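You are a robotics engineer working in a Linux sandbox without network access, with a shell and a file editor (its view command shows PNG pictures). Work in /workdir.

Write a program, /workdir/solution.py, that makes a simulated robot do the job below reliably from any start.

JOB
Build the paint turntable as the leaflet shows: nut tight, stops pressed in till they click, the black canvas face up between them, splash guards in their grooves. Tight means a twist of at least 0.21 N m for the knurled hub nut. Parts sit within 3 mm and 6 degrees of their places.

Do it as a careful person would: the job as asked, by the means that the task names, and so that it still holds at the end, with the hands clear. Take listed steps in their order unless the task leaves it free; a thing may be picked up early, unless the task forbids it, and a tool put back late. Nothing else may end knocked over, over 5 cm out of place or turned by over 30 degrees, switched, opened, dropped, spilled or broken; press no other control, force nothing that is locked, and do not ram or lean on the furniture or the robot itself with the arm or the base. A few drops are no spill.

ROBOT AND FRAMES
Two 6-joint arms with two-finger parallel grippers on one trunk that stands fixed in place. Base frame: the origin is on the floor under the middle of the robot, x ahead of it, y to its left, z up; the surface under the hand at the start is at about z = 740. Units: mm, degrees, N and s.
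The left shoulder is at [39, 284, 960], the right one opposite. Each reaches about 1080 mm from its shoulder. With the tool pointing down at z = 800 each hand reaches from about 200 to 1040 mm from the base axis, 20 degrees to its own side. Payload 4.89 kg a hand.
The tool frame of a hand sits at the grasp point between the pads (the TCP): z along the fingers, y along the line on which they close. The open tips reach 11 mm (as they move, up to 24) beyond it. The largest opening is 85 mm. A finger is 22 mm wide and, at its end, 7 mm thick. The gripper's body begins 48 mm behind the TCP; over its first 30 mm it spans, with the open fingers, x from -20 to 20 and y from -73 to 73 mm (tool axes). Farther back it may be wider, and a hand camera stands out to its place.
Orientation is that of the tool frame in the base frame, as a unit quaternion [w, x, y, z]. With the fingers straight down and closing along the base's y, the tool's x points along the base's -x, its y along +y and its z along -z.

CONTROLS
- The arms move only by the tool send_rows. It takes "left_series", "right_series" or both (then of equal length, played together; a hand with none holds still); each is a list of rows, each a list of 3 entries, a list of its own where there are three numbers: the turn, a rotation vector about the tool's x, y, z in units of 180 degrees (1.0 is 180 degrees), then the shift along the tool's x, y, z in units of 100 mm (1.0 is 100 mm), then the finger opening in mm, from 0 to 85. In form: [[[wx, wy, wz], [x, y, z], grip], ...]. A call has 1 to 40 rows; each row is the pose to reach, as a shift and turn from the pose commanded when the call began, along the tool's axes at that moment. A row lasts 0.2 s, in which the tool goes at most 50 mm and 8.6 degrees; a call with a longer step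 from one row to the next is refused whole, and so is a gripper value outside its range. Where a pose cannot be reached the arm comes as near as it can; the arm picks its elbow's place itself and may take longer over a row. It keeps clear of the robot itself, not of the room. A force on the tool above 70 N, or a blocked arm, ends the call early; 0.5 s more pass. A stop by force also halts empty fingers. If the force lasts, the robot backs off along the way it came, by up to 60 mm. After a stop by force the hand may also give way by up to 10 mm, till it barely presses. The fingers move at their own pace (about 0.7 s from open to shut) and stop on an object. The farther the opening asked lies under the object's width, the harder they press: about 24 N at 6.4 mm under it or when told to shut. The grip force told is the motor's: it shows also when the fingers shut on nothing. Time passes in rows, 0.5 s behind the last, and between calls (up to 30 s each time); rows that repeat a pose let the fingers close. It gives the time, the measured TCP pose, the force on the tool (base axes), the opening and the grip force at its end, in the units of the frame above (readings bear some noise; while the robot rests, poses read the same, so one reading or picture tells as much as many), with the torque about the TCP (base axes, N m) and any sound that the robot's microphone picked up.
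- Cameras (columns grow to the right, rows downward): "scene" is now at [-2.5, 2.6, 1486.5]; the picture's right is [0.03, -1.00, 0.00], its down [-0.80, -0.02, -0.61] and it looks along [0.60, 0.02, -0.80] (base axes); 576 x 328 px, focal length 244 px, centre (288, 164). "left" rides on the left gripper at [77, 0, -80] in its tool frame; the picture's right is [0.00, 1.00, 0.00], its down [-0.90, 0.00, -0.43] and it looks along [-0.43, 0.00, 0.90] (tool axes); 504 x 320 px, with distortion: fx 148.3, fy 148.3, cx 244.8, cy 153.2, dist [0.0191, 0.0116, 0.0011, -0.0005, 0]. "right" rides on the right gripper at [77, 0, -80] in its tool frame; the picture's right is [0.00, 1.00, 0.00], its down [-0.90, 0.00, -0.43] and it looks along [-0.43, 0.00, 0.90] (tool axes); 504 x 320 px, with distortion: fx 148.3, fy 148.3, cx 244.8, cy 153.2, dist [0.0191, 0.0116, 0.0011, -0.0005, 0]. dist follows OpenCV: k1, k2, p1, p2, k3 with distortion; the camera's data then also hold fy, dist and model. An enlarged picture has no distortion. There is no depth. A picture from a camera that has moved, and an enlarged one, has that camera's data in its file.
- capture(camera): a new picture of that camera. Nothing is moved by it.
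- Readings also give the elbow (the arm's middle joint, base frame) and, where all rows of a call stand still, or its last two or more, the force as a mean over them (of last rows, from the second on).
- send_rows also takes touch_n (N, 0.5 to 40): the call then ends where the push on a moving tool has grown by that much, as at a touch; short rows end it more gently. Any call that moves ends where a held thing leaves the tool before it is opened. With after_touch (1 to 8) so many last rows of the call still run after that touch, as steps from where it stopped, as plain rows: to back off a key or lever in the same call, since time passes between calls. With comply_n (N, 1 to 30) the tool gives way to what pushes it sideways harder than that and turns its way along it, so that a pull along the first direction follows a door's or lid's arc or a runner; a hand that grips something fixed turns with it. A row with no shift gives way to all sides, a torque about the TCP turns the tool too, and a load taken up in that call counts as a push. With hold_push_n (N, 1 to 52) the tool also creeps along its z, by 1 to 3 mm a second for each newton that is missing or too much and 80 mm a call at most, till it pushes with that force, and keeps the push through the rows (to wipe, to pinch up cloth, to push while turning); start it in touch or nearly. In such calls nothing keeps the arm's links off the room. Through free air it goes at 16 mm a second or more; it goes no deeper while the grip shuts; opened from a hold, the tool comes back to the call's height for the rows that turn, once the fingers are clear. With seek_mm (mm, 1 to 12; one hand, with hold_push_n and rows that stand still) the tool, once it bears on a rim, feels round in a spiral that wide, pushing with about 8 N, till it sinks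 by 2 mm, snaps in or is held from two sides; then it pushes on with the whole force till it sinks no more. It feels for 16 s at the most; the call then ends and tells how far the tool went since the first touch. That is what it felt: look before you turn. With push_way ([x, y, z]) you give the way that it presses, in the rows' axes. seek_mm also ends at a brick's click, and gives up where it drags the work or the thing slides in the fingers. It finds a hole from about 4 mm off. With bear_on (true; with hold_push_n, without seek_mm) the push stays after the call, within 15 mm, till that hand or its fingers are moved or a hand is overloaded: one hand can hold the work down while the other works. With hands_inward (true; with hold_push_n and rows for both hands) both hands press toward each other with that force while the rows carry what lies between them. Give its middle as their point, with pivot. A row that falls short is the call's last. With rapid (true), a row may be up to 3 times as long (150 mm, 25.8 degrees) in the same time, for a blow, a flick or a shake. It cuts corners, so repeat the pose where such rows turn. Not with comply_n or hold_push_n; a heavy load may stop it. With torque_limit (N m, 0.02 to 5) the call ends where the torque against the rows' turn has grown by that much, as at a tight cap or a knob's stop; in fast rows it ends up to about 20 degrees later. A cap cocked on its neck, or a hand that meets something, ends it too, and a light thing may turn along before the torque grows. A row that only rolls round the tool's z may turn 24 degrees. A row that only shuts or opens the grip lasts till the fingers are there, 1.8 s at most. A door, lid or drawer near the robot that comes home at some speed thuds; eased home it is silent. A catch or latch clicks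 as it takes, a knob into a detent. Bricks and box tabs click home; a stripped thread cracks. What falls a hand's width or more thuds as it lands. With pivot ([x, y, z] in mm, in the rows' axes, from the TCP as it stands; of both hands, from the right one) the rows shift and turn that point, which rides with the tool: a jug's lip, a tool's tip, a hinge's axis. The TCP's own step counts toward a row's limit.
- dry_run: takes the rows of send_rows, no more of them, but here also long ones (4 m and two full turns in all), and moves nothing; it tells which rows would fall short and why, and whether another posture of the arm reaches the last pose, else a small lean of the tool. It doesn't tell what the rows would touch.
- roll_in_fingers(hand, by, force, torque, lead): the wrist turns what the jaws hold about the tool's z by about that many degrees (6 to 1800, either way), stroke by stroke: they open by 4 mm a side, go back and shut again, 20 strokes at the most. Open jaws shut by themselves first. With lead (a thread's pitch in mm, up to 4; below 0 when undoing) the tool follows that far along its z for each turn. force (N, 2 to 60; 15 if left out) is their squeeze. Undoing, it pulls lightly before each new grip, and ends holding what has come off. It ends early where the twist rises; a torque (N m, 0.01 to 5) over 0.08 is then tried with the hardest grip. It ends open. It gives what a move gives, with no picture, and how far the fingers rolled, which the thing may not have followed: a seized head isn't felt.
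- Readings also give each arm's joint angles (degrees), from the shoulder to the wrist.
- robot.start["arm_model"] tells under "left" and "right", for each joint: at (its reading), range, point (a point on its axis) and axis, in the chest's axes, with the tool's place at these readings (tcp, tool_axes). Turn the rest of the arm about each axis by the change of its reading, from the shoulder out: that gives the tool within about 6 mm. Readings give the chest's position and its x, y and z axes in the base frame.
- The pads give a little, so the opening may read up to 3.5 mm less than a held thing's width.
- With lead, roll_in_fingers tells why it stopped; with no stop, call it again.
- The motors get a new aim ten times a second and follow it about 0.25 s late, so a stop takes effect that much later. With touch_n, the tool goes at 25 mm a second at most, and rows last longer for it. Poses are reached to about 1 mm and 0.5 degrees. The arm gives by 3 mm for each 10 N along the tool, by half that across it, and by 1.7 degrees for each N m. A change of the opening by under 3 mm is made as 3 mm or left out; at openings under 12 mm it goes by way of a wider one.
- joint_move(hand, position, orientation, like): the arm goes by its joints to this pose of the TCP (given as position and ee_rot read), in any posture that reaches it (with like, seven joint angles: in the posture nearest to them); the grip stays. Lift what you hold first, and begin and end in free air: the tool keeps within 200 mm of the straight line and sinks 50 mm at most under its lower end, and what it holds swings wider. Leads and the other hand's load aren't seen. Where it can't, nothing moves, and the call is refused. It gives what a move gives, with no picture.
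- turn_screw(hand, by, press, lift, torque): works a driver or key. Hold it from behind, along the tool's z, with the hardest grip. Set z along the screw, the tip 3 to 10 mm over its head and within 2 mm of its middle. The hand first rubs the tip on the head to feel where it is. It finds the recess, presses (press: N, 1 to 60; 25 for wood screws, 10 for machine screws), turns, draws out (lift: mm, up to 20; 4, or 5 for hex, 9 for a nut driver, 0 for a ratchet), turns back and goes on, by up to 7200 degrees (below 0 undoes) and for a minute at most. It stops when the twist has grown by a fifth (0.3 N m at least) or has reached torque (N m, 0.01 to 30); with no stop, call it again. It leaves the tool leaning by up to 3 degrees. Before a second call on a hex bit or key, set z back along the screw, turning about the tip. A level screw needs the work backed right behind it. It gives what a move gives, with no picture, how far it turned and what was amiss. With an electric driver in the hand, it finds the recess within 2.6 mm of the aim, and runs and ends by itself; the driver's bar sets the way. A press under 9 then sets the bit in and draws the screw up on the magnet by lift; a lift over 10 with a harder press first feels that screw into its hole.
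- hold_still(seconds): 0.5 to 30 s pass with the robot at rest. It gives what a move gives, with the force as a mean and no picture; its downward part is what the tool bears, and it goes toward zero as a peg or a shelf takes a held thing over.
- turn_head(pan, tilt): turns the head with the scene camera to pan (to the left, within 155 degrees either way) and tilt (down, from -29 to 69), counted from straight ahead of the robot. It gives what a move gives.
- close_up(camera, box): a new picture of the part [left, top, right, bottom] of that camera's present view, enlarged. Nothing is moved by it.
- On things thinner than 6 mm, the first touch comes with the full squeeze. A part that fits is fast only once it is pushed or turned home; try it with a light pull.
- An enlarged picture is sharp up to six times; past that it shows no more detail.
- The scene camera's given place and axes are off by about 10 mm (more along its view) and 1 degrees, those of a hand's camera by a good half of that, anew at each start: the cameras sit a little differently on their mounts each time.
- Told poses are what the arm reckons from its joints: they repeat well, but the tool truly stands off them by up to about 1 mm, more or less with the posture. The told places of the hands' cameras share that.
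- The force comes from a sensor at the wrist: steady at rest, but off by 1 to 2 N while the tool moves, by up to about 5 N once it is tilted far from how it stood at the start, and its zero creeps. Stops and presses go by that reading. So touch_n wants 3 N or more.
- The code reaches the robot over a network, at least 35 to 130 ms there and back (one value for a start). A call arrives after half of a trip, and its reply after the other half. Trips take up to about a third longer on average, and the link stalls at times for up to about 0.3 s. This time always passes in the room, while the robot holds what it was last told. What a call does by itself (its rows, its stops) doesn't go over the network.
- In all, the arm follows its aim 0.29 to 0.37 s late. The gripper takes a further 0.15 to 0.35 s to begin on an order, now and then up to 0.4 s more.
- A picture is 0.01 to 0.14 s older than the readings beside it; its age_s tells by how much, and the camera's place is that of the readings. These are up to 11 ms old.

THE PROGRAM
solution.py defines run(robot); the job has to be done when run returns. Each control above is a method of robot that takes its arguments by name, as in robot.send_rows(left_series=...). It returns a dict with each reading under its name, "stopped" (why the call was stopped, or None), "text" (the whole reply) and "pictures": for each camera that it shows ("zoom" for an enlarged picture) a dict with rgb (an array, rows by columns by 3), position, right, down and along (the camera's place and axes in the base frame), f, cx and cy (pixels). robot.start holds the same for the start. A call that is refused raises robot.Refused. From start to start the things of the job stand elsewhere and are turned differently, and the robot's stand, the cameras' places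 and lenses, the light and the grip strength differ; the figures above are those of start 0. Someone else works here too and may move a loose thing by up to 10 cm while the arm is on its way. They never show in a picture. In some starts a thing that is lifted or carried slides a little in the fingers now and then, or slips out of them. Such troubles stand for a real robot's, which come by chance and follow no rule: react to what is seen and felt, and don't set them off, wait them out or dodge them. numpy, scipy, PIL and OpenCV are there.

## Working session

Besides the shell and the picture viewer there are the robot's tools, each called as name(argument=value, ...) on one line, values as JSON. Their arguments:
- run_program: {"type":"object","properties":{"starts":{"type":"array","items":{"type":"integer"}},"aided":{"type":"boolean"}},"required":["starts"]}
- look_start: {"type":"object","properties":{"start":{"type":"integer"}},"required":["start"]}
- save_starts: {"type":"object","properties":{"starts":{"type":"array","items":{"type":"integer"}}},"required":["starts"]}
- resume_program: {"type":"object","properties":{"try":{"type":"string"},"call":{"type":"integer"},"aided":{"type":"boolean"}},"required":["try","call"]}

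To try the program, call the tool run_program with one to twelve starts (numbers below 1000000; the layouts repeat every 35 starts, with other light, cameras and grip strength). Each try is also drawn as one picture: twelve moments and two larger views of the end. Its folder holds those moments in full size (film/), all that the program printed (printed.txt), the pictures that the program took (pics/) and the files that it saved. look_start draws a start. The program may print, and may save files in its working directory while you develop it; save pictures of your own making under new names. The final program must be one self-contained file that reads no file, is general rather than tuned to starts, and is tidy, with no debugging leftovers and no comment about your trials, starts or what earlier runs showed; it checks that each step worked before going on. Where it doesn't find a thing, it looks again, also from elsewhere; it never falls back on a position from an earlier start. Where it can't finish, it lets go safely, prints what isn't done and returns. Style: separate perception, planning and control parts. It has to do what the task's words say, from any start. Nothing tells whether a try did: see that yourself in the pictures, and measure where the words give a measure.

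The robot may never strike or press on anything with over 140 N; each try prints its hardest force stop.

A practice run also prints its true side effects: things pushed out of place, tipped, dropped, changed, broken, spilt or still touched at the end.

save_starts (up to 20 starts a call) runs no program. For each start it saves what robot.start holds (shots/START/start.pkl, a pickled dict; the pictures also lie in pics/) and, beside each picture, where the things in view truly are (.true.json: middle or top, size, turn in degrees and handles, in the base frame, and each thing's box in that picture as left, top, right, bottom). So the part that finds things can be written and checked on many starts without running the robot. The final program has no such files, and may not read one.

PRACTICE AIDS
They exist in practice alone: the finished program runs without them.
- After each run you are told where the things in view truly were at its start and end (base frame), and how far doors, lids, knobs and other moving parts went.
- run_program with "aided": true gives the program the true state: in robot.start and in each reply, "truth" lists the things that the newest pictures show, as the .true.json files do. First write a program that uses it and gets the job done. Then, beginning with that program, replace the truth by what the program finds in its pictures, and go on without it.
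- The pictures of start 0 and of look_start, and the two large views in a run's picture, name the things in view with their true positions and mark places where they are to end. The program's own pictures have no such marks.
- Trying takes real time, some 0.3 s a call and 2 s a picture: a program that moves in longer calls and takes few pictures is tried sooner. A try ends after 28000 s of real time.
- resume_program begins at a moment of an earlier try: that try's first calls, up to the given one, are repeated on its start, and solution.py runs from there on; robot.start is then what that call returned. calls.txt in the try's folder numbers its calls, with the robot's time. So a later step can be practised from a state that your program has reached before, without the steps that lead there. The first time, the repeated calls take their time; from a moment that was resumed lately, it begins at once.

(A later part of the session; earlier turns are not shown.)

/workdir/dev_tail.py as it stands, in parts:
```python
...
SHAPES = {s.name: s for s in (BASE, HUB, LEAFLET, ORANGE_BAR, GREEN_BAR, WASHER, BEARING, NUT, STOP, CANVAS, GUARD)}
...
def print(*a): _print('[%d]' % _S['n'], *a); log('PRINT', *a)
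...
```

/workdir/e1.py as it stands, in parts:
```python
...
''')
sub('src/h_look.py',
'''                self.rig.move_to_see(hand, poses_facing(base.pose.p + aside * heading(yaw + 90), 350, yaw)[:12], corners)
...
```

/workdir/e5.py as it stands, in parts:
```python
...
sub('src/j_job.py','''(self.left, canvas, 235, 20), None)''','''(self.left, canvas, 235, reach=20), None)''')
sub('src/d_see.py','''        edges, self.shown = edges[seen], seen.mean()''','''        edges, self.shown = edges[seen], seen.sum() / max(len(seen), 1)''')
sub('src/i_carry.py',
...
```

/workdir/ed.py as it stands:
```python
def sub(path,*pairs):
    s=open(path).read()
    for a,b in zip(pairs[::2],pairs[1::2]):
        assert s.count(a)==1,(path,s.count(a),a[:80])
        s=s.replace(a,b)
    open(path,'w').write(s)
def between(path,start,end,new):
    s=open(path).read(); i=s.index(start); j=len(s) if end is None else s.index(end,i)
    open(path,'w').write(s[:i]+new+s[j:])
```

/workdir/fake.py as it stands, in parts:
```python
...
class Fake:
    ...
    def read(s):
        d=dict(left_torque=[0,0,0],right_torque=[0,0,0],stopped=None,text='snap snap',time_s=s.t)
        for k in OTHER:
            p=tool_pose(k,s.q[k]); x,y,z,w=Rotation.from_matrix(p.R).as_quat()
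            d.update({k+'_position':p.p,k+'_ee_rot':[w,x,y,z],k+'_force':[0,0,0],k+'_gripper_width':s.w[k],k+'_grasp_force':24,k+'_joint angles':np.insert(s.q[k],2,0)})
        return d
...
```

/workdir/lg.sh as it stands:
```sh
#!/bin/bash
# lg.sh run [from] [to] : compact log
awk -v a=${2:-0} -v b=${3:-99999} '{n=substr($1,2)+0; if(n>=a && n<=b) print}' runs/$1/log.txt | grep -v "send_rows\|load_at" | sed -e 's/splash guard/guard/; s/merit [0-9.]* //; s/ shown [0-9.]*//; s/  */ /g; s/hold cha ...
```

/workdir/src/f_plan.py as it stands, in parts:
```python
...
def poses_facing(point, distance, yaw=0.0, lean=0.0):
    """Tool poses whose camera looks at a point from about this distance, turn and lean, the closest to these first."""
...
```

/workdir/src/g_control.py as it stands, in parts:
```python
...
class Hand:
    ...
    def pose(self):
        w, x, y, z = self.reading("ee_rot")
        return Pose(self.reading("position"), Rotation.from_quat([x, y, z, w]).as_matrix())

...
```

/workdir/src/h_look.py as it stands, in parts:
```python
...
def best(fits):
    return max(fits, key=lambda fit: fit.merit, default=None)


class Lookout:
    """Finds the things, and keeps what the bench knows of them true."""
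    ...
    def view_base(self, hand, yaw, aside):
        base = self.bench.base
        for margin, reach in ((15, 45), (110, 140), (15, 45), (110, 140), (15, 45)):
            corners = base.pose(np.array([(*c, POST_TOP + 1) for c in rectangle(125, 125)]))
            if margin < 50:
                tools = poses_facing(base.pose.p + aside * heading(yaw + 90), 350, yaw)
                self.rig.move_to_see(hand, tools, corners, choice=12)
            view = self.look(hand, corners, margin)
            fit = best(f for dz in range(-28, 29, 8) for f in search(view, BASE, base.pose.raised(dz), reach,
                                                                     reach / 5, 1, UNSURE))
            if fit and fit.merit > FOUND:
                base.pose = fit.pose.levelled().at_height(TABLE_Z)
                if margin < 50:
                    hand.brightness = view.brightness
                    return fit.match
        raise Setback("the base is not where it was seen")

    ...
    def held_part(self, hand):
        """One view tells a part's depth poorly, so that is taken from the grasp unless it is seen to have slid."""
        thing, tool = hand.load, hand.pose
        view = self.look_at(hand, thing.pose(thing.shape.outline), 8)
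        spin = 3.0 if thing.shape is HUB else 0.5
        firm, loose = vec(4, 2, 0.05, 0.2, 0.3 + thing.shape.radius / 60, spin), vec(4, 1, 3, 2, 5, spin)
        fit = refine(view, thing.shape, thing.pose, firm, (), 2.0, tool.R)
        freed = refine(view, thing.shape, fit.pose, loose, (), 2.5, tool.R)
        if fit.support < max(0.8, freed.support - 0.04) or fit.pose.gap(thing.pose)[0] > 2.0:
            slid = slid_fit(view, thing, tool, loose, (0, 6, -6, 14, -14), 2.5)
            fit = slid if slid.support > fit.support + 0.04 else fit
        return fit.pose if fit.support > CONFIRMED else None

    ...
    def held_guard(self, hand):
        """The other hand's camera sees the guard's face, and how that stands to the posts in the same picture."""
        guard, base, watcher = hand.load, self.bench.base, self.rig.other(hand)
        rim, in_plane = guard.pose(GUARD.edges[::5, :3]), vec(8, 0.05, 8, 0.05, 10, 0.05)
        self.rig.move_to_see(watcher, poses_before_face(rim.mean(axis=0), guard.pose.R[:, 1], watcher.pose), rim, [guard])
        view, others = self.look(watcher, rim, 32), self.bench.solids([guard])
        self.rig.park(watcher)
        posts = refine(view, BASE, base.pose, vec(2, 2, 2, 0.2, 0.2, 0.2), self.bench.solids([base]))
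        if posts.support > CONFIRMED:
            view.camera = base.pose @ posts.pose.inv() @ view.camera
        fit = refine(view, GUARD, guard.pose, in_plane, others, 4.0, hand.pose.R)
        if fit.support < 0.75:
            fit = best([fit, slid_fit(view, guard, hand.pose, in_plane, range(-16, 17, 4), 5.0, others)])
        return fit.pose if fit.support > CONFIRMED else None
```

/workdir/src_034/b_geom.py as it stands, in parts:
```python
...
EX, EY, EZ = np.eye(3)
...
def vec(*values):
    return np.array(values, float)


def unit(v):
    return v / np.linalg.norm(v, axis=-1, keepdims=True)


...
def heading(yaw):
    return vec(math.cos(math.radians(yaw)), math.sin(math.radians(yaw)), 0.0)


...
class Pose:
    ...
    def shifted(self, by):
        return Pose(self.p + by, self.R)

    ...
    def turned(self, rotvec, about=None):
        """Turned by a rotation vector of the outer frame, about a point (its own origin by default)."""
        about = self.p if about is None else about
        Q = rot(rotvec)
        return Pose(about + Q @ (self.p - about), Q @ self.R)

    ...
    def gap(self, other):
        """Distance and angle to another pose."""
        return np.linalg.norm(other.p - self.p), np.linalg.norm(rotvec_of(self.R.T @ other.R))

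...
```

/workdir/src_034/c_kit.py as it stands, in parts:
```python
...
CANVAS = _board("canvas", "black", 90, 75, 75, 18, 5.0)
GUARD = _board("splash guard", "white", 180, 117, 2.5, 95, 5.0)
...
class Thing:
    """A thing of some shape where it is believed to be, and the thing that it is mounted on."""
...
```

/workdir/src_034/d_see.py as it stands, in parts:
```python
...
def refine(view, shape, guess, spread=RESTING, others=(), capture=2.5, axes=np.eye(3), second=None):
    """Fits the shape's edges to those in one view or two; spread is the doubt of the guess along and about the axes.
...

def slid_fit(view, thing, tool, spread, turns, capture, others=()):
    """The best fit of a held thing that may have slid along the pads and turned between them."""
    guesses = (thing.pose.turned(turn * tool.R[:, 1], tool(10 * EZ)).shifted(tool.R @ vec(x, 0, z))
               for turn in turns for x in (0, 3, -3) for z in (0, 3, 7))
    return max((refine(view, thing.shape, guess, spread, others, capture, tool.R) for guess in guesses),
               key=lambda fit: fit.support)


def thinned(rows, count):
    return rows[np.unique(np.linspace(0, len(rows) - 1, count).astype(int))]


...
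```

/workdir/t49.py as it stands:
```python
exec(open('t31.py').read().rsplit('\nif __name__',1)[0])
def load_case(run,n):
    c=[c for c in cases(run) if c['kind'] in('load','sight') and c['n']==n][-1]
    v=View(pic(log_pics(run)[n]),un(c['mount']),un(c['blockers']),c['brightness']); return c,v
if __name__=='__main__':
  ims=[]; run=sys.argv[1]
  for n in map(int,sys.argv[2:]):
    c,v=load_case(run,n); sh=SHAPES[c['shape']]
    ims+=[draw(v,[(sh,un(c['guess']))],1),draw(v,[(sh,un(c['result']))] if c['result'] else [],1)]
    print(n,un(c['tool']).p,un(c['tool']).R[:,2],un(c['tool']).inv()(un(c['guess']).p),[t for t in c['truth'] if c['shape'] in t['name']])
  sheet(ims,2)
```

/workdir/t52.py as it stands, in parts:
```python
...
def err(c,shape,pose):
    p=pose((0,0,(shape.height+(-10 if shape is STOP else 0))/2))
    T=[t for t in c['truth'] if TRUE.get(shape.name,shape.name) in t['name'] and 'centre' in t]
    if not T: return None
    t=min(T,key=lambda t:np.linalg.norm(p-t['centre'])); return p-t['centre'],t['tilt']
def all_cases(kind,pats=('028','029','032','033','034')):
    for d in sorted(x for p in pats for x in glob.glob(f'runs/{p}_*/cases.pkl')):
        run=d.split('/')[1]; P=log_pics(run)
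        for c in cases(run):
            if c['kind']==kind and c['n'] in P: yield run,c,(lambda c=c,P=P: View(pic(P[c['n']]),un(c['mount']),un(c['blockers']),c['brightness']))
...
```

```bash
cd /workdir && ./lg.sh 034_start52 0 330 200 | grep -v "at rest" | head -90
```

```text
[0 0s] === STEP 0 find the kit cpu 1 pics 0
[17 36s] cal left [-0.34 -1.47 7.26] [ 0.49 0.41 -0.03] | err [ 0.3 -0.4 0.5] yaw 0.0 tt 0
[31 75s] cal right [-0.1 -0.33 -0.06] [-0.06 -0.45 0.15] | err [0.7 1.1 0.5] yaw -0.1 tt 0
[49 141s] stock [ 692.21 -196.73 740. ] -0.08459175844838107 [('thrus', 435.0, 76.0), ('washe', 841.0, 49.0), ('stop', 446.0, 135.0), ('splas', 360.0, -87.0), ('stop', 392.0, 135.0), ('washe', 841.0, 
[49 141s] === STEP 1 lay the first washer on the base cpu 36 pics 21
[51 148s] plan washer left cost 1.5 wide 47 
[52 148s] sight l washer sup 0.95 col 1.00 n 123 (1 fits) moved [ 0.28 -0.39] 0.0 | err [ 0.7 -0.5 0. ] yaw 0.0 tt 0
[54 154s] seize l washer True width 32.8 force 41.8 tool [842. 48.4 777.4] [-0. 0. -1.]
[57 158s] sight l base sup 1.00 col 1.00 n 33 (1 fits) moved [-0.22 -1.29] 0.0 | err [ 0.5 -0.2 0.5] yaw -0.1 tt 0
[59 160s] load l washer sup 0.96 col 0.50 n 104 (47 fits) hc [-2.11 0.39 -0.01] [-0.2 0.07 0. ] | err [ 2.6 -1.1 -1.3] yaw 0.0 tt 1
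[64 168s] lower False off [ 0.98 -0.69 25.82]
[67 171s] sight l base sup 1.00 col 1.00 n 33 (1 fits) moved [ 0.11 -0.15] 0.0 | err [ 0.6 -0.4 0.5] yaw -0.1 tt 0
[69 172s] load l washer sup 0.96 col 0.44 n 103 (2 fits) hc [ 0.16 -0.35 -0.01] [-0.16 -0.08 0. ] | err [ 2.3 -1.6 -1.4] yaw 0.0 tt 1
[74 179s] lower False off [ 1.28 -0.89 24.81]
[77 182s] sight l base sup 1.00 col 1.00 n 33 (1 fits) moved [-0.29 0.05] 0.0 | err [ 0.3 -0.3 0.5] yaw -0.1 tt 0
[79 183s] load l washer sup 0.96 col 0.43 n 104 (2 fits) hc [ 0.13 0.13 -0.01] [-0.09 -0.13 0. ] | err [ 2.4 -1.4 -2.1] yaw 0.0 tt 1
[85 191s] lower False off [ 0.59 0.04 26.32]
[88 194s] sight l base sup 1.00 col 1.00 n 33 (1 fits) moved [ 0.38 -0.11] -0.0 | err [ 0.7 -0.4 0.5] yaw -0.1 tt 0
[90 195s] load l washer sup 0.95 col 0.45 n 105 (2 fits) hc [ 0.36 0.27 -0. ] [-0.11 -0.01 -0. ] | err [ 2.1 -0.7 -1.5] yaw 0.0 tt 0
[95 202s] lower False off [ 0.65 -0.88 25.53]
[98 205s] sight l base sup 1.00 col 1.00 n 33 (1 fits) moved [-0.09 0.25] -0.0 | err [ 0.6 -0.2 0.5] yaw -0.1 tt 0
[100 206s] load l washer sup 0.96 col 0.44 n 104 (2 fits) hc [-0.21 -0.27 -0.01] [-0.06 0.1 -0. ] | err [ 2.1 -0.9 -1.1] yaw 0.0 tt 0
[111 221s] lower False off [0.73 0.25 9.43]
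[114 224s] sight l base sup 1.00 col 1.00 n 33 (1 fits) moved [-1.81 0.2 ] 0.0 | err [-0.2 0. 0.5] yaw -0.1 tt 0
[116 226s] load l washer sup 0.96 col 0.50 n 103 (2 fits) hc [ 0.12 -0.14 -0.01] [-0.06 0. -0. ] | err [ 1.4 -1.4 -1.6] yaw 0.0 tt 0
[128 242s] lower True off [ 0.77 -0.2 7.04]
[131 245s] sight l washer sup 0.94 col 0.99 n 74 (1 fits) moved [0.66 0.03] -0.0 | err [0.4 0.1 0. ] yaw 0.0 tt 0
[131 245s] === STEP 2 put on the thrust bearing cpu 41 pics 35
[132 250s] plan thrust bearing left cost 1.5 wide 53 
[133 250s] sight l thrust bearing sup 0.82 col 0.53 n 141 (2 fits) moved [ 0.4 -0.65] -0.0 | err [ 0.5 -0.3 0.5] yaw 0.0 tt 0
[135 256s] seize l thrust bearing True width 40.0 force 42.6 tool [435.1 76.2 765.2] [ 0. 0. -1.]
[138 262s] sight l base sup 1.00 col 0.60 n 33 (1 fits) moved [0.16 0.32] 0.0 | err [-0.1 0.4 0.5] yaw -0.1 tt 0
[140 263s] load l thrust bearing sup 0.95 col 0.68 n 136 (2 fits) hc [0.15 0.12 0. ] [-0. 0.91 0. ] | err [ 0.9 0.2 -0. ] yaw 0.0 tt 0
[143 270s] lower True off [ 0.88 0.05 -0.39]
[146 273s] sight l thrust bearing sup 0.90 col 0.93 n 123 (1 fits) moved [ 0.96 -0.2 ] -0.0 | err [0.9 0.2 0.5] yaw 0.0 tt 0
[146 273s] === STEP 3 put on the hub cpu 44 pics 39
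[147 281s] plan hub left cost 1.3 wide 69 
[148 281s] sight l hub sup 0.84 col 0.99 n 302 (1 fits) moved [-0.11 -0.45] 0.2 | err [ 0.1 -0.8 0.5] yaw -0.4 tt 0
[150 288s] seize l hub True width 55.9 force 42.3 tool [464.7 -0.6 766.5] [ 0. 0. -1.]
[153 296s] sight l base sup 1.00 col 1.00 n 33 (1 fits) moved [ 0.01 -0.42] 0.0 | err [-0.1 -0.1 0.5] yaw -0.1 tt 0
[155 297s] load l hub sup 0.82 col 0.92 n 209 (2 fits) hc [-0.29 0.34 -0. ] [ 0.02 -0.14 0.37] | err [ 0.8 -0.1 -0.3] yaw -0.6 tt 0
[159 304s] lower True off [ 0.49 -0.22 0. ]
[162 307s] sight l hub sup 0.87 col 1.00 n 302 (1 fits) moved [ 0.58 -0.22] 0.2 | err [ 0.5 -0.3 0.5] yaw 0.1 tt 0
[162 307s] === STEP 4 lay in the orange arm cpu 47 pics 43
[163 318s] plan orange cross arm left cost 3.4 wide 38 
[164 318s] sight l orange cross arm sup 0.76 col 0.98 n 202 (1 fits) moved [ 1. -0.07] -0.2 | err [0.6 0.3 0. ] yaw 0.3 tt 0
[166 324s] seize l orange cross arm True width 25.2 force 41.9 tool [904.9 -47.6 772.4] [ 0.53 0.01 -0.85]
[169 330s] sight l hub sup 0.87 col 0.99 n 288 (1 fits) moved [-0.49 -0.14] -0.1 | err [ 0. -0.4 0.5] yaw -0.1 tt 0
[171 332s] load l orange cross arm sup 0.94 col 0.93 n 114 (47 fits) hc [2.8 0.54 4.9 ] [ 0.93 3.5 -1.31] | err [ 1.9 0.2 -0.5] yaw -0.2 tt 4
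[173 339s] lower True off [-0.13 0.1 -0.9 ]
[176 342s] sight l orange cross arm sup 0.83 col 0.96 n 227 (1 fits) moved [-0.39 0.03] -0.2 | err [ 0.6 -0.4 0. ] yaw -0.2 tt 0
[176 342s] === STEP 5 lay the green arm across it cpu 56 pics 47
[180 363s] sight r green cross arm sup 0.94 col 1.00 n 114 (1 fits) moved [0.8 1.67] 0.0 | err [0.8 1.8 0. ] yaw 0.4 tt 0
[185 378s] sight r green cross arm sup 0.16 col 0.52 n 249 (2 fits) NONE | err [-80.2 47.8 0. ] yaw 0.4 tt 0
[187 382s] resting green cross arm reach 280 cpu 2 [([1026.0, -144.0, 750.0], 0)] | truth [([1024.0, -145.0, 747.0], 172.0, 0)]
[189 386s] resting green cross arm reach 35 cpu 1 [([1026.0, -144.0, 750.0], 0)] | truth [([1024.0, -145.0, 747.0], 172.0, 0)]
[191 390s] resting green cross arm reach 35 cpu 1 [([1025.0, -144.0, 750.0], 0)] | truth [([1024.0, -145.0, 747.0], 172.0, 0)]
[191 390s] found again green cross arm [1025.09 -143.77 740. ] | err [1.1 1.2 0. ] yaw 0.3 tt 0
[191 390s] dragged True [1072.96 -173.85 740. ] -7.603754134007058 -> [1025.09 -143.77 740. ] -7.6849868836150295
[194 410s] plan green cross arm left cost 3.7 wide 38 
[195 410s] sight l green cross arm sup 0.80 col 1.00 n 258 (1 fits) moved [-0.49 -1.81] 0.0 | err [ 0.6 -0.6 0. ] yaw 0.4 tt 0
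[198 416s] seize l green cross arm True width 24.8 force 34.7 tool [ 933. -128.9 772.5] [ 0.47 -0.24 -0.85]
[201 425s] sight l orange cross arm sup 0.89 col 0.88 n 85 (1 fits) moved [-0.4 -0.87] 0.1 | err [ 0.2 -1.3 0. ] yaw -0.2 tt 0
[203 426s] load l green cross arm sup 0.72 col 0.73 n 122 (47 fits) hc [ 7.8 0.8 11.73] [ 1.85 8.81 -1.84] | err [ 0.8 -2.4 -0.5] yaw 0.2 tt 10
[206 430s] load l green cross arm sup 0.99 col 0.96 n 85 (47 fits) hc [22.23 -2.83 15.72] [ 3.52 15.47 -1.94] | err [ -6.6 4. -25.3] yaw -4.2 tt 4
[211 441s] lower True off [ 0.91 0.62 -2.31]
[214 444s] sight l green cross arm sup 0.27 col 0.60 n 132 (2 fits) NONE | err [ -4.8 -6.3 -12. ] yaw -6.2 tt 90
[216 450s] sight l green cross arm sup 0.34 col 0.63 n 216 (5 fits) NONE | err [ -4.8 -6.3 -12. ] yaw -6.2 tt 90
[218 454s] sight l green cross arm sup 0.35 col 0.66 n 220 (5 fits) NONE | err [ -4.8 -6.3 -12. ] yaw -6.2 tt 90
[220 460s] sight l green cross arm sup 0.36 col 0.63 n 213 (5 fits) NONE | err [ -4.8 -6.3 -12. ] yaw -6.2 tt 90
[222 463s] resting green cross arm reach 280 cpu 3 [] | truth [([658.0, -5.0, 813.0], 96.0, 90)]
[224 470s] resting green cross arm reach 280 cpu 3 [] | truth [([658.0, -5.0, 813.0], 96.0, 90)]
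[226 480s] resting green cross arm reach 280 cpu 3 [] | truth [([658.0, -5.0, 813.0], 96.0, 90)]
[228 488s] resting green cross arm reach 280 cpu 1 [] | truth [([658.0, -5.0, 813.0], 96.0, 90)]
[231 496s] resting green cross arm reach 280 cpu 1 [] | truth [([658.0, -5.0, 813.0], 96.0, 90)]
[233 500s] resting green cross arm reach 280 cpu 1 [] | truth [([658.0, -5.0, 813.0], 96.0, 90)]
[235 506s] resting green cross arm reach 280 cpu 1 [] | truth [([658.0, -5.0, 813.0], 96.0, 90)]
[237 512s] resting green cross arm reach 280 cpu 3 [] | truth [([658.0, -5.0, 813.0], 96.0, 90)]
[239 517s] resting green cross arm reach 280 cpu 1 [] | truth [([658.0, -5.0, 813.0], 96.0, 90)]
[241 522s] resting green cross arm reach 280 cpu 1 [] | truth [([658.0, -5.0, 813.0], 96.0, 90)]
[243 525s] resting green cross arm reach 280 cpu 4 [] | truth [([658.0, -5.0, 813.0], 96.0, 90)]
[245 534s] resting green cross arm reach 280 cpu 1 [] | truth [([658.0, -5.0, 813.0], 96.0, 90)]
[248 542s] resting green cross arm reach 280 cpu 1 [] | truth [([658.0, -5.0, 813.0], 96.0, 90)]
[250 547s] resting green cross arm reach 280 cpu 4 [([680.0, -90.0, 800.0], 28)] | truth [([658.0, -5.0, 813.0], 96.0, 90)]
[252 555s] resting green cross arm reach 35 cpu 1 [] | truth [([658.0, -5.0, 813.0], 96.0, 90)]
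[254 562s] resting green cross arm reach 35 cpu 1 [] | truth [([658.0, -5.0, 813.0], 96.0, 90)]
[256 568s] resting green cross arm reach 280 cpu 1 [] | truth [([658.0, -5.0, 813.0], 96.0, 90)]
[259 573s] resting green cross arm reach 280 cpu 3 [] | truth [([658.0, -5.0, 813.0], 96.0, 90)]
[261 580s] resting green cross arm reach 280 cpu 1 [] | truth [([658.0, -5.0, 813.0], 96.0, 90)]
[263 583s] resting green cross arm reach 280 cpu 1 [] | truth [([658.0, -5.0, 813.0], 96.0, 90)]
```

```bash
cd /workdir && python3 - <<'EOF'
from ed import *
sub('src/h_look.py',
'''                tools = poses_facing(base.pose.p + aside * heading(yaw + 90), 350, yaw)
''','''                tools = [tool for way in (aside, -aside)
                         for tool in poses_facing(base.pose.p + way * heading(yaw + 90), 350, yaw)]
''')
EOF
python3 t49.py 034_start52 171 203 206
```

```text
171 [562.2  -5.9 865.6] [ 0.5  -0.18 -0.85] [-63.52   2.39  74.45] [{'name': 'orange cross arm', 'centre': [653.0, -11.0, 835.0], 'size': [200.0, 24.0, 14.0], 'yaw': 180.0, 'tilt': 4, 'foot_top_z': [821.0, 848.0]}]
203 [657.7  81.1 866.1] [-0.18 -0.51 -0.84] [-64.2    2.39  74.81] [{'name': 'green cross arm', 'centre': [650.0, -10.0, 828.0], 'size': [200.0, 24.0, 14.0], 'yaw': 88.0, 'tilt': 10, 'foot_top_z': [805.0, 850.0]}]
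206 [656.7  86.3 865.6] [-0.14 -0.62 -0.77] [-56.39   3.19  86.54] [{'name': 'green cross arm', 'centre': [653.0, -10.0, 840.0], 'size': [200.0, 24.0, 14.0], 'yaw': 90.0, 'tilt': 4, 'foot_top_z': [832.0, 848.0]}]
```

View /workdir/v/a.png

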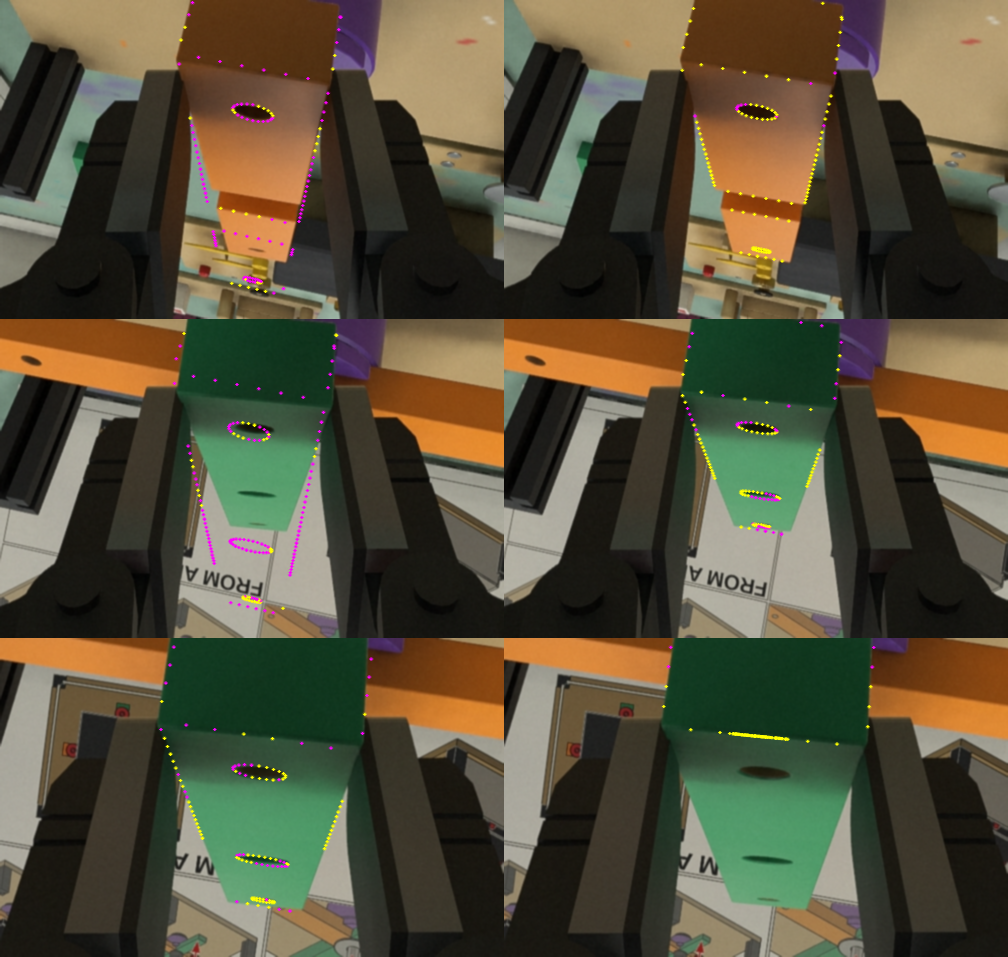

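```bash
cd /workdir && python3 - <<'EOF'
from ed import *
between('src/d_see.py','def slid_fit(','def thinned(','''def slid_fits(view, thing, tool, spread, turns, capture, others=()):
    """Fits of a held thing that may have slid along the pads and turned between them.

    Those that show its top edge on are left out, since one line in the picture would bear out all their edges.
    """
    def facing(pose):
        return abs(unit(view.camera.p - pose(thing.shape.height * EZ)) @ pose.R[:, 2])

    guesses = (thing.pose.turned(turn * tool.R[:, 1], tool(10 * EZ)).shifted(tool.R @ vec(x, 0, z))
               for turn in turns for x in (0, 3, -3) for z in (0, 3, 7))
    fits = (refine(view, thing.shape, guess, spread, others, capture, tool.R) for guess in guesses)
    return [fit for fit in fits if facing(fit.pose) >= 0.4 * facing(thing.pose)]


''')
sub('src/h_look.py',
'''            slid = slid_fit(view, thing, tool, loose, (0, 6, -6, 14, -14), 2.5)
            fit = slid if slid.support > fit.support + 0.04 else fit
''','''            slid = slid_fits(view, thing, tool, loose, (0, 6, -6, 14, -14), 2.5)
            fit = max((f for f in slid if f.support > fit.support + 0.04), key=lambda f: f.support, default=fit)
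''',
'''best([fit, slid_fit(view, guard,''','''best([fit, *slid_fits(view, guard,''')
EOF
cat > t53.py <<'EOF'
exec(open('t52.py').read().rsplit('\nif __name__',1)[0])
class S: pass
for run,c,view in all_cases('load'):
    sh=SHAPES[c['shape']]
    if sh in (GUARD,CANVAS) or (len(sys.argv)>1 and not any(a in sh.name for a in sys.argv[1:])): continue
    v=view(); L=S(); L.look_at=lambda *a: v; h=S(); h.load=Thing(sh,un(c['guess'])); h.pose=un(c['tool'])
    r=Lookout.held_part(L,h); old=un(c['result']); e0=err(c,sh,old)
    if e0 is None: continue
    e1=err(c,sh,r) if r else None
    if r is None or r.gap(old)[0]>0.5 or np.linalg.norm(e0[0])>2.2: print(run,c['n'],sh.name,'old',e0[0].round(1),'new',e1 and e1[0].round(1),'tilt %.0f/%s'%((r or old).tilt,e0[1]),'in tool',(h.pose.R.T@e1[0]).round(1) if e1 else '',flush=True)
EOF
(timeout 500 python3 t53.py arm hub nut > f0.txt 2>&1 & timeout 500 python3 t53.py washer bearing stop > f1.txt 2>&1; wait); cat f0.txt f1.txt
```

```text
028_start0 88 hub old [ 0.7 -1.2  0.6] new [ 1.4 -0.8  0.6] tilt 0/0 in tool [-1.4 -0.7 -0.6]
028_start0 124 green cross arm old [0.7 0.4 0.5] new [0.5 0.9 0.5] tilt 0/0 in tool [-0.9 -0.5 -0.4]
028_start1 101 orange cross arm old [1.  0.6 0.1] new [ 0.8 -2.1  0.8] tilt 0/1 in tool [-0.9 -2.2 -0.2]
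028_start1 116 green cross arm old [ 0.2  0.3 -0.1] new [ 0.5 -0.4  0. ] tilt 0/0 in tool [ 0.4 -0.5  0.1]
028_start10 82 hub old [ 0.9 -0.1  0.1] new [ 0.8 -1.4  0.1] tilt 0/0 in tool [-1.6  0.  -0.1]
028_start10 111 orange cross arm old [0.3 1.9 0.3] new [-0.1  0.7  0.3] tilt 0/0 in tool [ 0.1  0.7 -0.3]
028_start10 128 green cross arm old [-0.   2.3  0.1] new [-0.2  0.   0.1] tilt 0/0 in tool [-0.   0.2 -0.1]
028_start10 163 hub nut old [0.5 0.5 1.1] new [0.  0.1 1.1] tilt 0/0 in tool [-0.   0.1 -1.1]
028_start12 94 hub old [ 0.2 -0.2 -0.4] new [ 0.1  0.4 -0.4] tilt 0/1 in tool [0.  0.5 0.4]
028_start12 109 orange cross arm old [ 1.2 -0.8  0.4] new [ 0.6 -0.8  0.2] tilt 0/0 in tool [-0.7 -0.8  0. ]
028_start12 127 green cross arm old [ 1.1 -0.2  0.5] new [ 1.4 -1.1  0.9] tilt 0/0 in tool [-1.3  1.4 -0.5]
028_start12 160 hub nut old [ 0.8 -0.4  0.1] new [ 1.5 -0.   0.1] tilt 0/1 in tool [-1.5 -0.  -0.1]
029_start40 166 green cross arm old [ 2.1  1.4 -0.3] new [0.7 2.2 5.2] tilt 0/4 in tool [-3.  -0.7 -4.7]
032_start2 97 hub old [2.5 0.5 0.4] new [1.7 0.2 0.4] tilt 0/0 in tool [-1.4  1.  -0.4]
032_start2 113 orange cross arm old [1.  1.3 0.1] new [1.6 0.1 0.1] tilt 0/0 in tool [-1.6  0.1 -0.1]
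032_start2 129 green cross arm old [ 1.   0.2 -0.4] new [ 0.6 -0.1 -0.2] tilt 0/1 in tool [0.  0.6 0.2]
032_start2 161 hub nut old [2.  0.6 0.8] new [1.8 0.2 0.8] tilt 0/0 in tool [-1.8  0.2 -0.8]
032_start3 86 hub old [ 0.2 -0.2  0.2] new [0.3 0.3 0.2] tilt 0/0 in tool [-0.2  0.3 -0.2]
032_start3 105 orange cross arm old [ 0.7 -2.  -0.2] new [-0.  -1.2 -0.2] tilt 0/0 in tool [ 0.  -1.2  0.2]
032_start3 126 green cross arm old [ 0.5 -1.  -1. ] new [ 0.1 -0.3  3.3] tilt 0/2 in tool [ 0.3 -0.1 -3.3]
032_start5 125 green cross arm old [ 0.6 -0.6  0.6] new [0.7 0.9 0.9] tilt 1/1 in tool [-1.  -0.7 -0.7]
032_start6 81 hub old [ 0.2 -0.4  0.3] new [ 1.2 -0.   0.3] tilt 0/1 in tool [-1.2  0.3 -0.3]
033_start13 85 hub old [-0.9 -0.7 -0.6] new [-0.6 -0.3 -0.6] tilt 0/0 in tool [ 0.  -0.7  0.6]
033_start13 98 orange cross arm old [-0.4 -1.4 -0.1] new [-2.4 -1.2 -0.1] tilt 0/0 in tool [ 2.4 -1.2  0.1]
033_start13 114 green cross arm old [-0.7 -1.6  0.1] new [ 0.7 -1.5  0.4] tilt 0/0 in tool [ 1.5 -0.7 -0.2]
033_start13 140 hub nut old [-0.  -1.  -0.2] new [ 0.5 -0.6 -0.2] tilt 0/0 in tool [-0.5 -0.6  0.2]
033_start7 91 orange cross arm old [ 2.2  0.8 -0.6] new [ 2.2 -0.4 -0.6] tilt 0/0 in tool [-2.2 -0.4  0.6]
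033_start7 150 green cross arm old [1.  1.4 1. ] new [0.7 2.1 1. ] tilt 0/0 in tool [ 2.1  0.7 -1. ]
033_start7 160 green cross arm old [0.8 2.1 1.8] new [0.5 1.5 1.8] tilt 0/1 in tool [ 1.5  0.5 -1.8]
033_start7 189 hub nut old [ 1.1  0.2 -0.3] new [ 0.3  0.1 -0.3] tilt 0/1 in tool [-0.3  0.1  0.3]
033_start8 213 hub old [ 0.3 -1.   0.3] new [-0.2 -1.2  0.3] tilt 0/1 in tool [ 0.2 -1.2 -0.3]
033_start8 249 orange cross arm old [ 0.4 -0.9 -0. ] new [-0.6 -1.4  5.9] tilt 0/3 in tool [ 0.6 -1.4 -5.9]
033_start8 275 green cross arm old [-0.3 -2.5 -0.6] new [-0.8 -1.9 -0.8] tilt 0/0 in tool [-1.5 -0.8  1.4]
033_start9 207 hub old [ 0.4 -0.5 -0.4] new [ 0.4 -0.2 -0.4] tilt 0/0 in tool [-0.3  0.4  0.4]
033_start9 222 orange cross arm old [-1.8  0.9  1.1] new [-0.6  0.9  1.9] tilt 0/1 in tool [-0.4  0.9 -1.9]
033_start9 235 green cross arm old [-1.8 -0.9 -0.2] new [-0.6  0.6 -0.8] tilt 0/0 in tool [ 0.8 -0.6  0.5]
033_start9 268 hub nut old [0.2 0.3 0.1] new [ 0.4 -0.3  0.1] tilt 0/0 in tool [-0.4 -0.3 -0.1]
034_start46 79 hub old [0.2 1.3 0.4] new [0.4 0.7 0.4] tilt 0/1 in tool [-0.5  0.6 -0.4]
034_start46 121 green cross arm old [-0.8  2.1  0.1] new [-0.8 -0.6  0.1] tilt 0/0 in tool [ 0.6  0.8 -0.1]
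034_start46 157 hub nut old [0.6 1.  0.3] new [0.2 0.1 0.3] tilt 0/0 in tool [-0.2  0.1 -0.3]
034_start51 90 hub old [ 0.6  0.9 -0.2] new [ 0.8  0.2 -0.2] tilt 0/0 in tool [-0.7  0.4  0.2]
034_start51 104 orange cross arm old [-0.5  0.4  0. ] new [0.3 0.3 0.3] tilt 0/0 in tool [-0.4  0.3 -0.2]
034_start51 159 hub nut old [1.3 0.9 0. ] new [0.7 0.4 0. ] tilt 0/0 in tool [-0.7  0.4 -0. ]
034_start52 171 orange cross arm old [ 1.9  0.2 -0.5] new [1.5 0.7 5.2] tilt 0/4 in tool [-3.9 -0.4 -3.8]
034_start52 203 green cross arm old [ 0.8 -2.4 -0.5] new [ 2.6 -2.1 13.5] tilt 1/10 in tool [ -8.8  -0.2 -10.8]
034_start52 206 green cross arm old [ -6.6   4.  -25.3] new [ 0.2 -1.8  0.3] tilt 0/4 in tool [-1.6  0.1  0.9]
028_start0 143 washer old [ 0.6 -0.8  0.2] new [ 0.2 -0.1  0.2] tilt 0/1 in tool [-0.2 -0.1 -0.2]
028_start0 195 stop old [ 1.5 -1.1  0. ] new [ 0.9 -0.7  0. ] tilt 0/0 in tool [-0.9 -0.7  0. ]
028_start0 211 stop old [ 1.1 -1.9  0.7] new [ 1.3 -1.1  0.7] tilt 0/0 in tool [-1.4 -1.  -0.7]
028_start0 228 stop old [-0.3 -2.3  0.1] new [-0.2 -0.9  0.1] tilt 0/1 in tool [-0.9 -0.2 -0.1]
028_start0 244 stop old [ 72.3 -87.1  14.9] new [ 72.4 -87.1  14.9] tilt 0/0 in tool [-79.8  80.4 -15.1]
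028_start1 54 washer old [0.8 0.1 0.7] new [ 1.3 -0.5  0.7] tilt 0/1 in tool [-1.1 -0.7 -0.7]
028_start1 70 thrust bearing old [-0.2  0.2  0.8] new [ 0.9 -0.6  0.8] tilt 0/0 in tool [-1.  -0.1 -0.8]
028_start1 192 stop old [ 1.1 -0.1 -0.2] new [ 0.9 -1.1 -0.2] tilt 0/0 in tool [-1.  -1.1  0.2]
028_start1 210 stop old [ 0.2  0.8 -0.1] new [ 0.8  0.6 -0.1] tilt 0/0 in tool [-0.8  0.6  0.1]
028_start1 244 stop old [0.7 0.3 0.8] new [ 0.6 -0.7  0.8] tilt 0/1 in tool [-0.4 -0.8 -0.8]
028_start10 52 washer old [ 0.7  1.9 -0.1] new [ 0.2  0.6 -0.1] tilt 0/0 in tool [-0.4  0.6  0.1]
028_start10 68 thrust bearing old [ 1.6 -0.2 -0.5] new [ 1.  -0.4 -0.5] tilt 0/1 in tool [-1.1  0.1  0.5]
028_start10 218 stop old [ 1.   0.3 -0.3] new [ 0.9 -0.2 -0.3] tilt 0/0 in tool [-0.9 -0.1  0.3]
028_start10 232 stop old [1.2 0.7 0.5] new [ 0.7 -0.5  0.5] tilt 0/1 in tool [-0.5  0.7 -0.5]
028_start10 249 stop old [-82.2 -78.1  14.9] new [-82.8 -77.9  14.9] tilt 0/0 in tool [-80.9 -79.9 -15.1]
028_start12 51 washer old [ 1.3 -0.9 -0.2] new [ 1.5 -0.2 -0.2] tilt 0/1 in tool [-1.5  0.2  0.2]
028_start12 77 thrust bearing old [ 0.8 -0.6  0.3] new [ 1.6 -0.5  5.8] tilt 0/1 in tool [-1.7 -0.1 -5.8]
028_start12 142 washer old [ 0.6 -0.2 -0.1] new [ 1.1 -0.1 -0.1] tilt 0/1 in tool [-1.1 -0.1  0.1]
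028_start12 197 stop old [ 1.6 -0.9 -0.1] new [ 1.7 -0.4 -0.1] tilt 0/0 in tool [-1.7 -0.4  0.1]
028_start12 245 stop old [79.3 80.7 15.5] new [79.2 82.2 15.5] tilt 0/0 in tool [-80.2 -81.2 -15.7]
029_start37 63 washer old [ 0.5  0.7 -0.2] new [ 2.7 -1.2 -4.1] tilt 0/14 in tool [-2.9  0.3  4.1]
029_start37 128 washer old [0.  0.7 0.4] new [ 0.4  0.5 -0.1] tilt 0/8 in tool [-0.1  0.6  0.2]
029_start40 69 washer old [ 3.1  0.9 -0.9] new [ 2.2  0.8 -0.9] tilt 0/0 in tool [-2.4  0.2  0.9]
029_start40 193 washer old [-0.  -1.2  0.4] new [ 2.2 -0.8 -0.6] tilt 0/3 in tool [-2.1 -0.8  0.9]
032_start2 50 washer old [ 2.3  0.5 -0.3] new [ 1.6 -0.1 -0.3] tilt 0/0 in tool [-1.4  0.7  0.3]
032_start2 78 thrust bearing old [ 2.5  0.4 -0. ] new [ 2.   0.4 -0. ] tilt 0/1 in tool [-1.5  1.3 -0. ]
032_start2 213 stop old [ 1.6  1.  -0.2] new [ 1.2  0.5 -0.2] tilt 0/0 in tool [-1.2  0.5  0.2]
032_start2 229 stop old [ 1.6  0.3 -0.3] new [ 0.8  0.  -0.3] tilt 0/0 in tool [-0.   0.8  0.3]
032_start2 246 stop old [-79.7  82.8  15.9] new [-80.7  82.1  15.9] tilt 0/0 in tool [ 82.3 -80.5 -15.7]
032_start2 255 stop old [-80.3  80.6  15.5] new [-80.3  80.9  15.5] tilt 0/0 in tool [ 82.2 -79.  -15.5]
032_start3 50 washer old [-0.2 -1.1  0.2] new [ 0.  -0.4  0.2] tilt 0/0 in tool [-0.2 -0.4 -0.2]
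032_start3 67 thrust bearing old [-0.4 -1.  -0. ] new [ 0.  -0.5 -0. ] tilt 0/0 in tool [-0.3 -0.5  0. ]
032_start5 57 washer old [ 0.8 -0.4 -0.5] new [ 0.8  0.2 -0.5] tilt 0/1 in tool [-0.8  0.   0.5]
032_start5 196 stop old [ 0.1 -0.8  0.5] new [-0.3 -0.4  0.5] tilt 0/1 in tool [ 0.2 -0.4 -0.5]
032_start5 247 stop old [-80.  -81.2  14.4] new [-80.1 -80.3  14.4] tilt 0/0 in tool [-79.3 -81.  -14.9]
032_start6 49 washer old [ 0.7  0.1 -0.4] new [ 0.2  0.4 -0.4] tilt 0/1 in tool [-0.   0.4  0.4]
032_start6 66 thrust bearing old [ 0.3 -0.2  0.7] new [0.6 0.3 0.7] tilt 0/0 in tool [-0.5  0.5 -0.7]
032_start6 131 washer old [1.1 0.1 0.2] new [1.6 0.3 0.2] tilt 0/0 in tool [-1.6  0.3 -0.2]
032_start6 183 stop old [ 1.1 -0.3 -0.2] new [ 0.9  0.3 -0.2] tilt 0/0 in tool [-0.9  0.3  0.2]
032_start6 198 stop old [ 0.5 -0.5 -0.3] new [ 0.8 -0.1 -0.3] tilt 0/0 in tool [-0.8 -0.1  0.3]
032_start6 215 stop old [ 0.1 -1.1 -0.4] new [ 0.3  0.1 -0.4] tilt 0/0 in tool [0.1 0.3 0.4]
032_start6 233 stop old [80.2 79.  14.7] new [80.1 79.7 14.7] tilt 0/0 in tool [-79.  -80.7 -14.9]
033_start13 69 thrust bearing old [-0.4 -1.  -0.1] new [-0.  -0.6 -0.1] tilt 0/1 in tool [-0.3 -0.6  0.1]
033_start13 176 stop old [-0.3  0.1 -0.1] new [-1.   0.4 -0.1] tilt 0/0 in tool [1.  0.3 0.1]
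033_start13 208 stop old [-1.  -1.3 -0.5] new [-0.3  0.6 -0.5] tilt 0/0 in tool [ 0.6 -0.3  0.5]
033_start13 232 stop old [-81.1 -80.8  15.8] new [-80.4 -80.3  15.8] tilt 0/0 in tool [-79.5 -81.1 -16. ]
033_start7 51 washer old [0.6 0.6 0.1] new [1.  0.1 0.1] tilt 0/1 in tool [-0.8  0.6 -0.1]
033_start7 226 stop old [ 2.   0.2 -0.4] new [ 1.4  0.4 -0.4] tilt 0/0 in tool [-1.4  0.4  0.4]
033_start7 259 stop old [0.7 0.5 0.9] new [0.1 0.1 0.9] tilt 0/0 in tool [ 0.1  0.1 -0.9]
033_start8 50 washer old [ 0.3 -1.1 -0.1] new [-0.2 -0.8 -0.1] tilt 0/2 in tool [-0.2 -0.8  0.1]
033_start8 298 washer old [ 0.1 -1.3 -0.3] new [-0.4 -0.8 -0.3] tilt 0/2 in tool [-0.8 -0.4  0.3]
033_start8 308 washer old [-0.  -0.3  0.5] new [ 0.6 -2.  -4.9] tilt 0/33 in tool [-2.1  0.6  4.9]
033_start8 321 washer old [-0.2 -1.3 -2.7] new [-0.2 -0.7 -2.9] tilt 0/31 in tool [-2.1 -0.2  2.2]
033_start8 325 washer old [ 0.2 -1.  -1.5] new [-0.6 -0.8 -2. ] tilt 0/2 in tool [-1.3  0.6  1.7]
033_start8 335 washer old [ 0.3 -0.8 -2.4] new [ 0.3 -0.9 -2.2] tilt 0/2 in tool [-1.5 -0.3  1.9]
033_start9 146 thrust bearing old [ 0.7  1.3 -0.3] new [ 1.   0.7 -0.3] tilt 0/0 in tool [-1.1  0.4  0.6]
033_start9 158 thrust bearing old [0.  1.  0.3] new [0.1 0.5 0.3] tilt 0/0 in tool [-0.3  0.4 -0.2]
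033_start9 170 thrust bearing old [ 0.5  1.1 -0.1] new [ 0.5  0.5 -0.1] tilt 0/0 in tool [-0.6  0.4  0.3]
033_start9 301 stop old [ 0.5  0.4 -1.2] new [-0.5 -0.2 -1.2] tilt 0/1 in tool [ 0.5 -0.2  1.2]
033_start9 311 stop old [ 1.2  1.1 -1. ] new [ 1.5  1.6 -1. ] tilt 0/1 in tool [-1.4  1.7  1. ]
033_start9 343 stop old [-0.5 -0.1  0.2] new [-1.6  0.4 -0.5] tilt 0/1 in tool [ 1.7  0.3 -0.4]
033_start9 370 stop old [0.4 1.1 0.1] new [0.  0.7 0.1] tilt 0/0 in tool [-0.   0.7 -0.1]
033_start9 399 stop old [-76.3  82.1   8.9] new [-75.8  82.4   8.9] tilt 0/4 in tool [ 82.4 -75.8  -8.7]
033_start9 408 stop old [-74.3  84.9   7. ] new [-74.4  84.6   7. ] tilt 0/1 in tool [ 84.2 -74.9  -7. ]
034_start46 49 washer old [ 0.7  0.7 -0.1] new [ 0.5 -0.  -0.1] tilt 0/1 in tool [-0.5  0.2  0.1]
034_start46 63 thrust bearing old [0.7 0.7 0.3] new [ 1.3 -0.2  0.3] tilt 0/0 in tool [-1.2  0.5 -0.3]
034_start46 140 washer old [ 1.6  1.3 -0.4] new [ 1.2  0.4 -0.4] tilt 0/1 in tool [-1.2  0.4  0.4]
034_start46 209 stop old [0.9 1.2 0.6] new [0.6 0.5 0.6] tilt 0/0 in tool [-0.6  0.6 -0.6]
034_start46 224 stop old [ 0.3  0.2 -0.2] new [ 0.2 -0.6 -0.2] tilt 0/0 in tool [-0.6  0.2  0.2]
034_start46 238 stop old [-81.8 -75.   15.3] new [-81.7 -75.7  15.3] tilt 0/0 in tool [-77.9 -79.5 -15.7]
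034_start51 58 washer old [ 1.   0.9 -0.4] new [-0.3  0.6 -0.4] tilt 0/1 in tool [0.4 0.6 0.4]
034_start51 74 thrust bearing old [1.  0.6 0.6] new [0.8 0.1 0.6] tilt 0/0 in tool [-0.7  0.5 -0.6]
034_start51 143 washer old [ 0.9  0.2 -0.1] new [ 0.5 -0.3 -0.1] tilt 0/1 in tool [-0.5 -0.3  0.1]
034_start51 195 stop old [0.9 0.3 0.5] new [ 1.4 -0.5  0.5] tilt 0/0 in tool [-1.4 -0.4 -0.5]
034_start51 212 stop old [0.7 0.4 0.4] new [ 0.6 -0.3  0.4] tilt 0/1 in tool [-0.6 -0.3 -0.4]
034_start51 243 stop old [84.  77.3 15.1] new [83.7 77.2 15.1] tilt 0/0 in tool [ 78.8  82.2 -15.1]
034_start52 59 washer old [ 2.6 -1.1 -1.3] new [ 0.6 -0.3 -1.3] tilt 0/1 in tool [-0.7  0.   1.3]
034_start52 69 washer old [ 2.3 -1.6 -1.4] new [ 2.7 -1.4 -1.4] tilt 0/1 in tool [-3.   0.2  1.4]
034_start52 79 washer old [ 2.4 -1.4 -2.1] new [ 2.5 -1.6 -2.1] tilt 0/1 in tool [-2.9 -0.1  2.1]
034_start52 90 washer old [ 2.1 -0.7 -1.5] new [ 2.2 -1.1 -1.5] tilt 0/0 in tool [-2.5  0.2  1.5]
034_start52 100 washer old [ 2.1 -0.9 -1.1] new [ 2.  -0.5 -1.1] tilt 0/0 in tool [-2.   0.6  1.1]
034_start52 116 washer old [ 1.4 -1.4 -1.6] new [ 1.5 -1.3 -1.6] tilt 0/0 in tool [-2.  -0.3  1.6]
```

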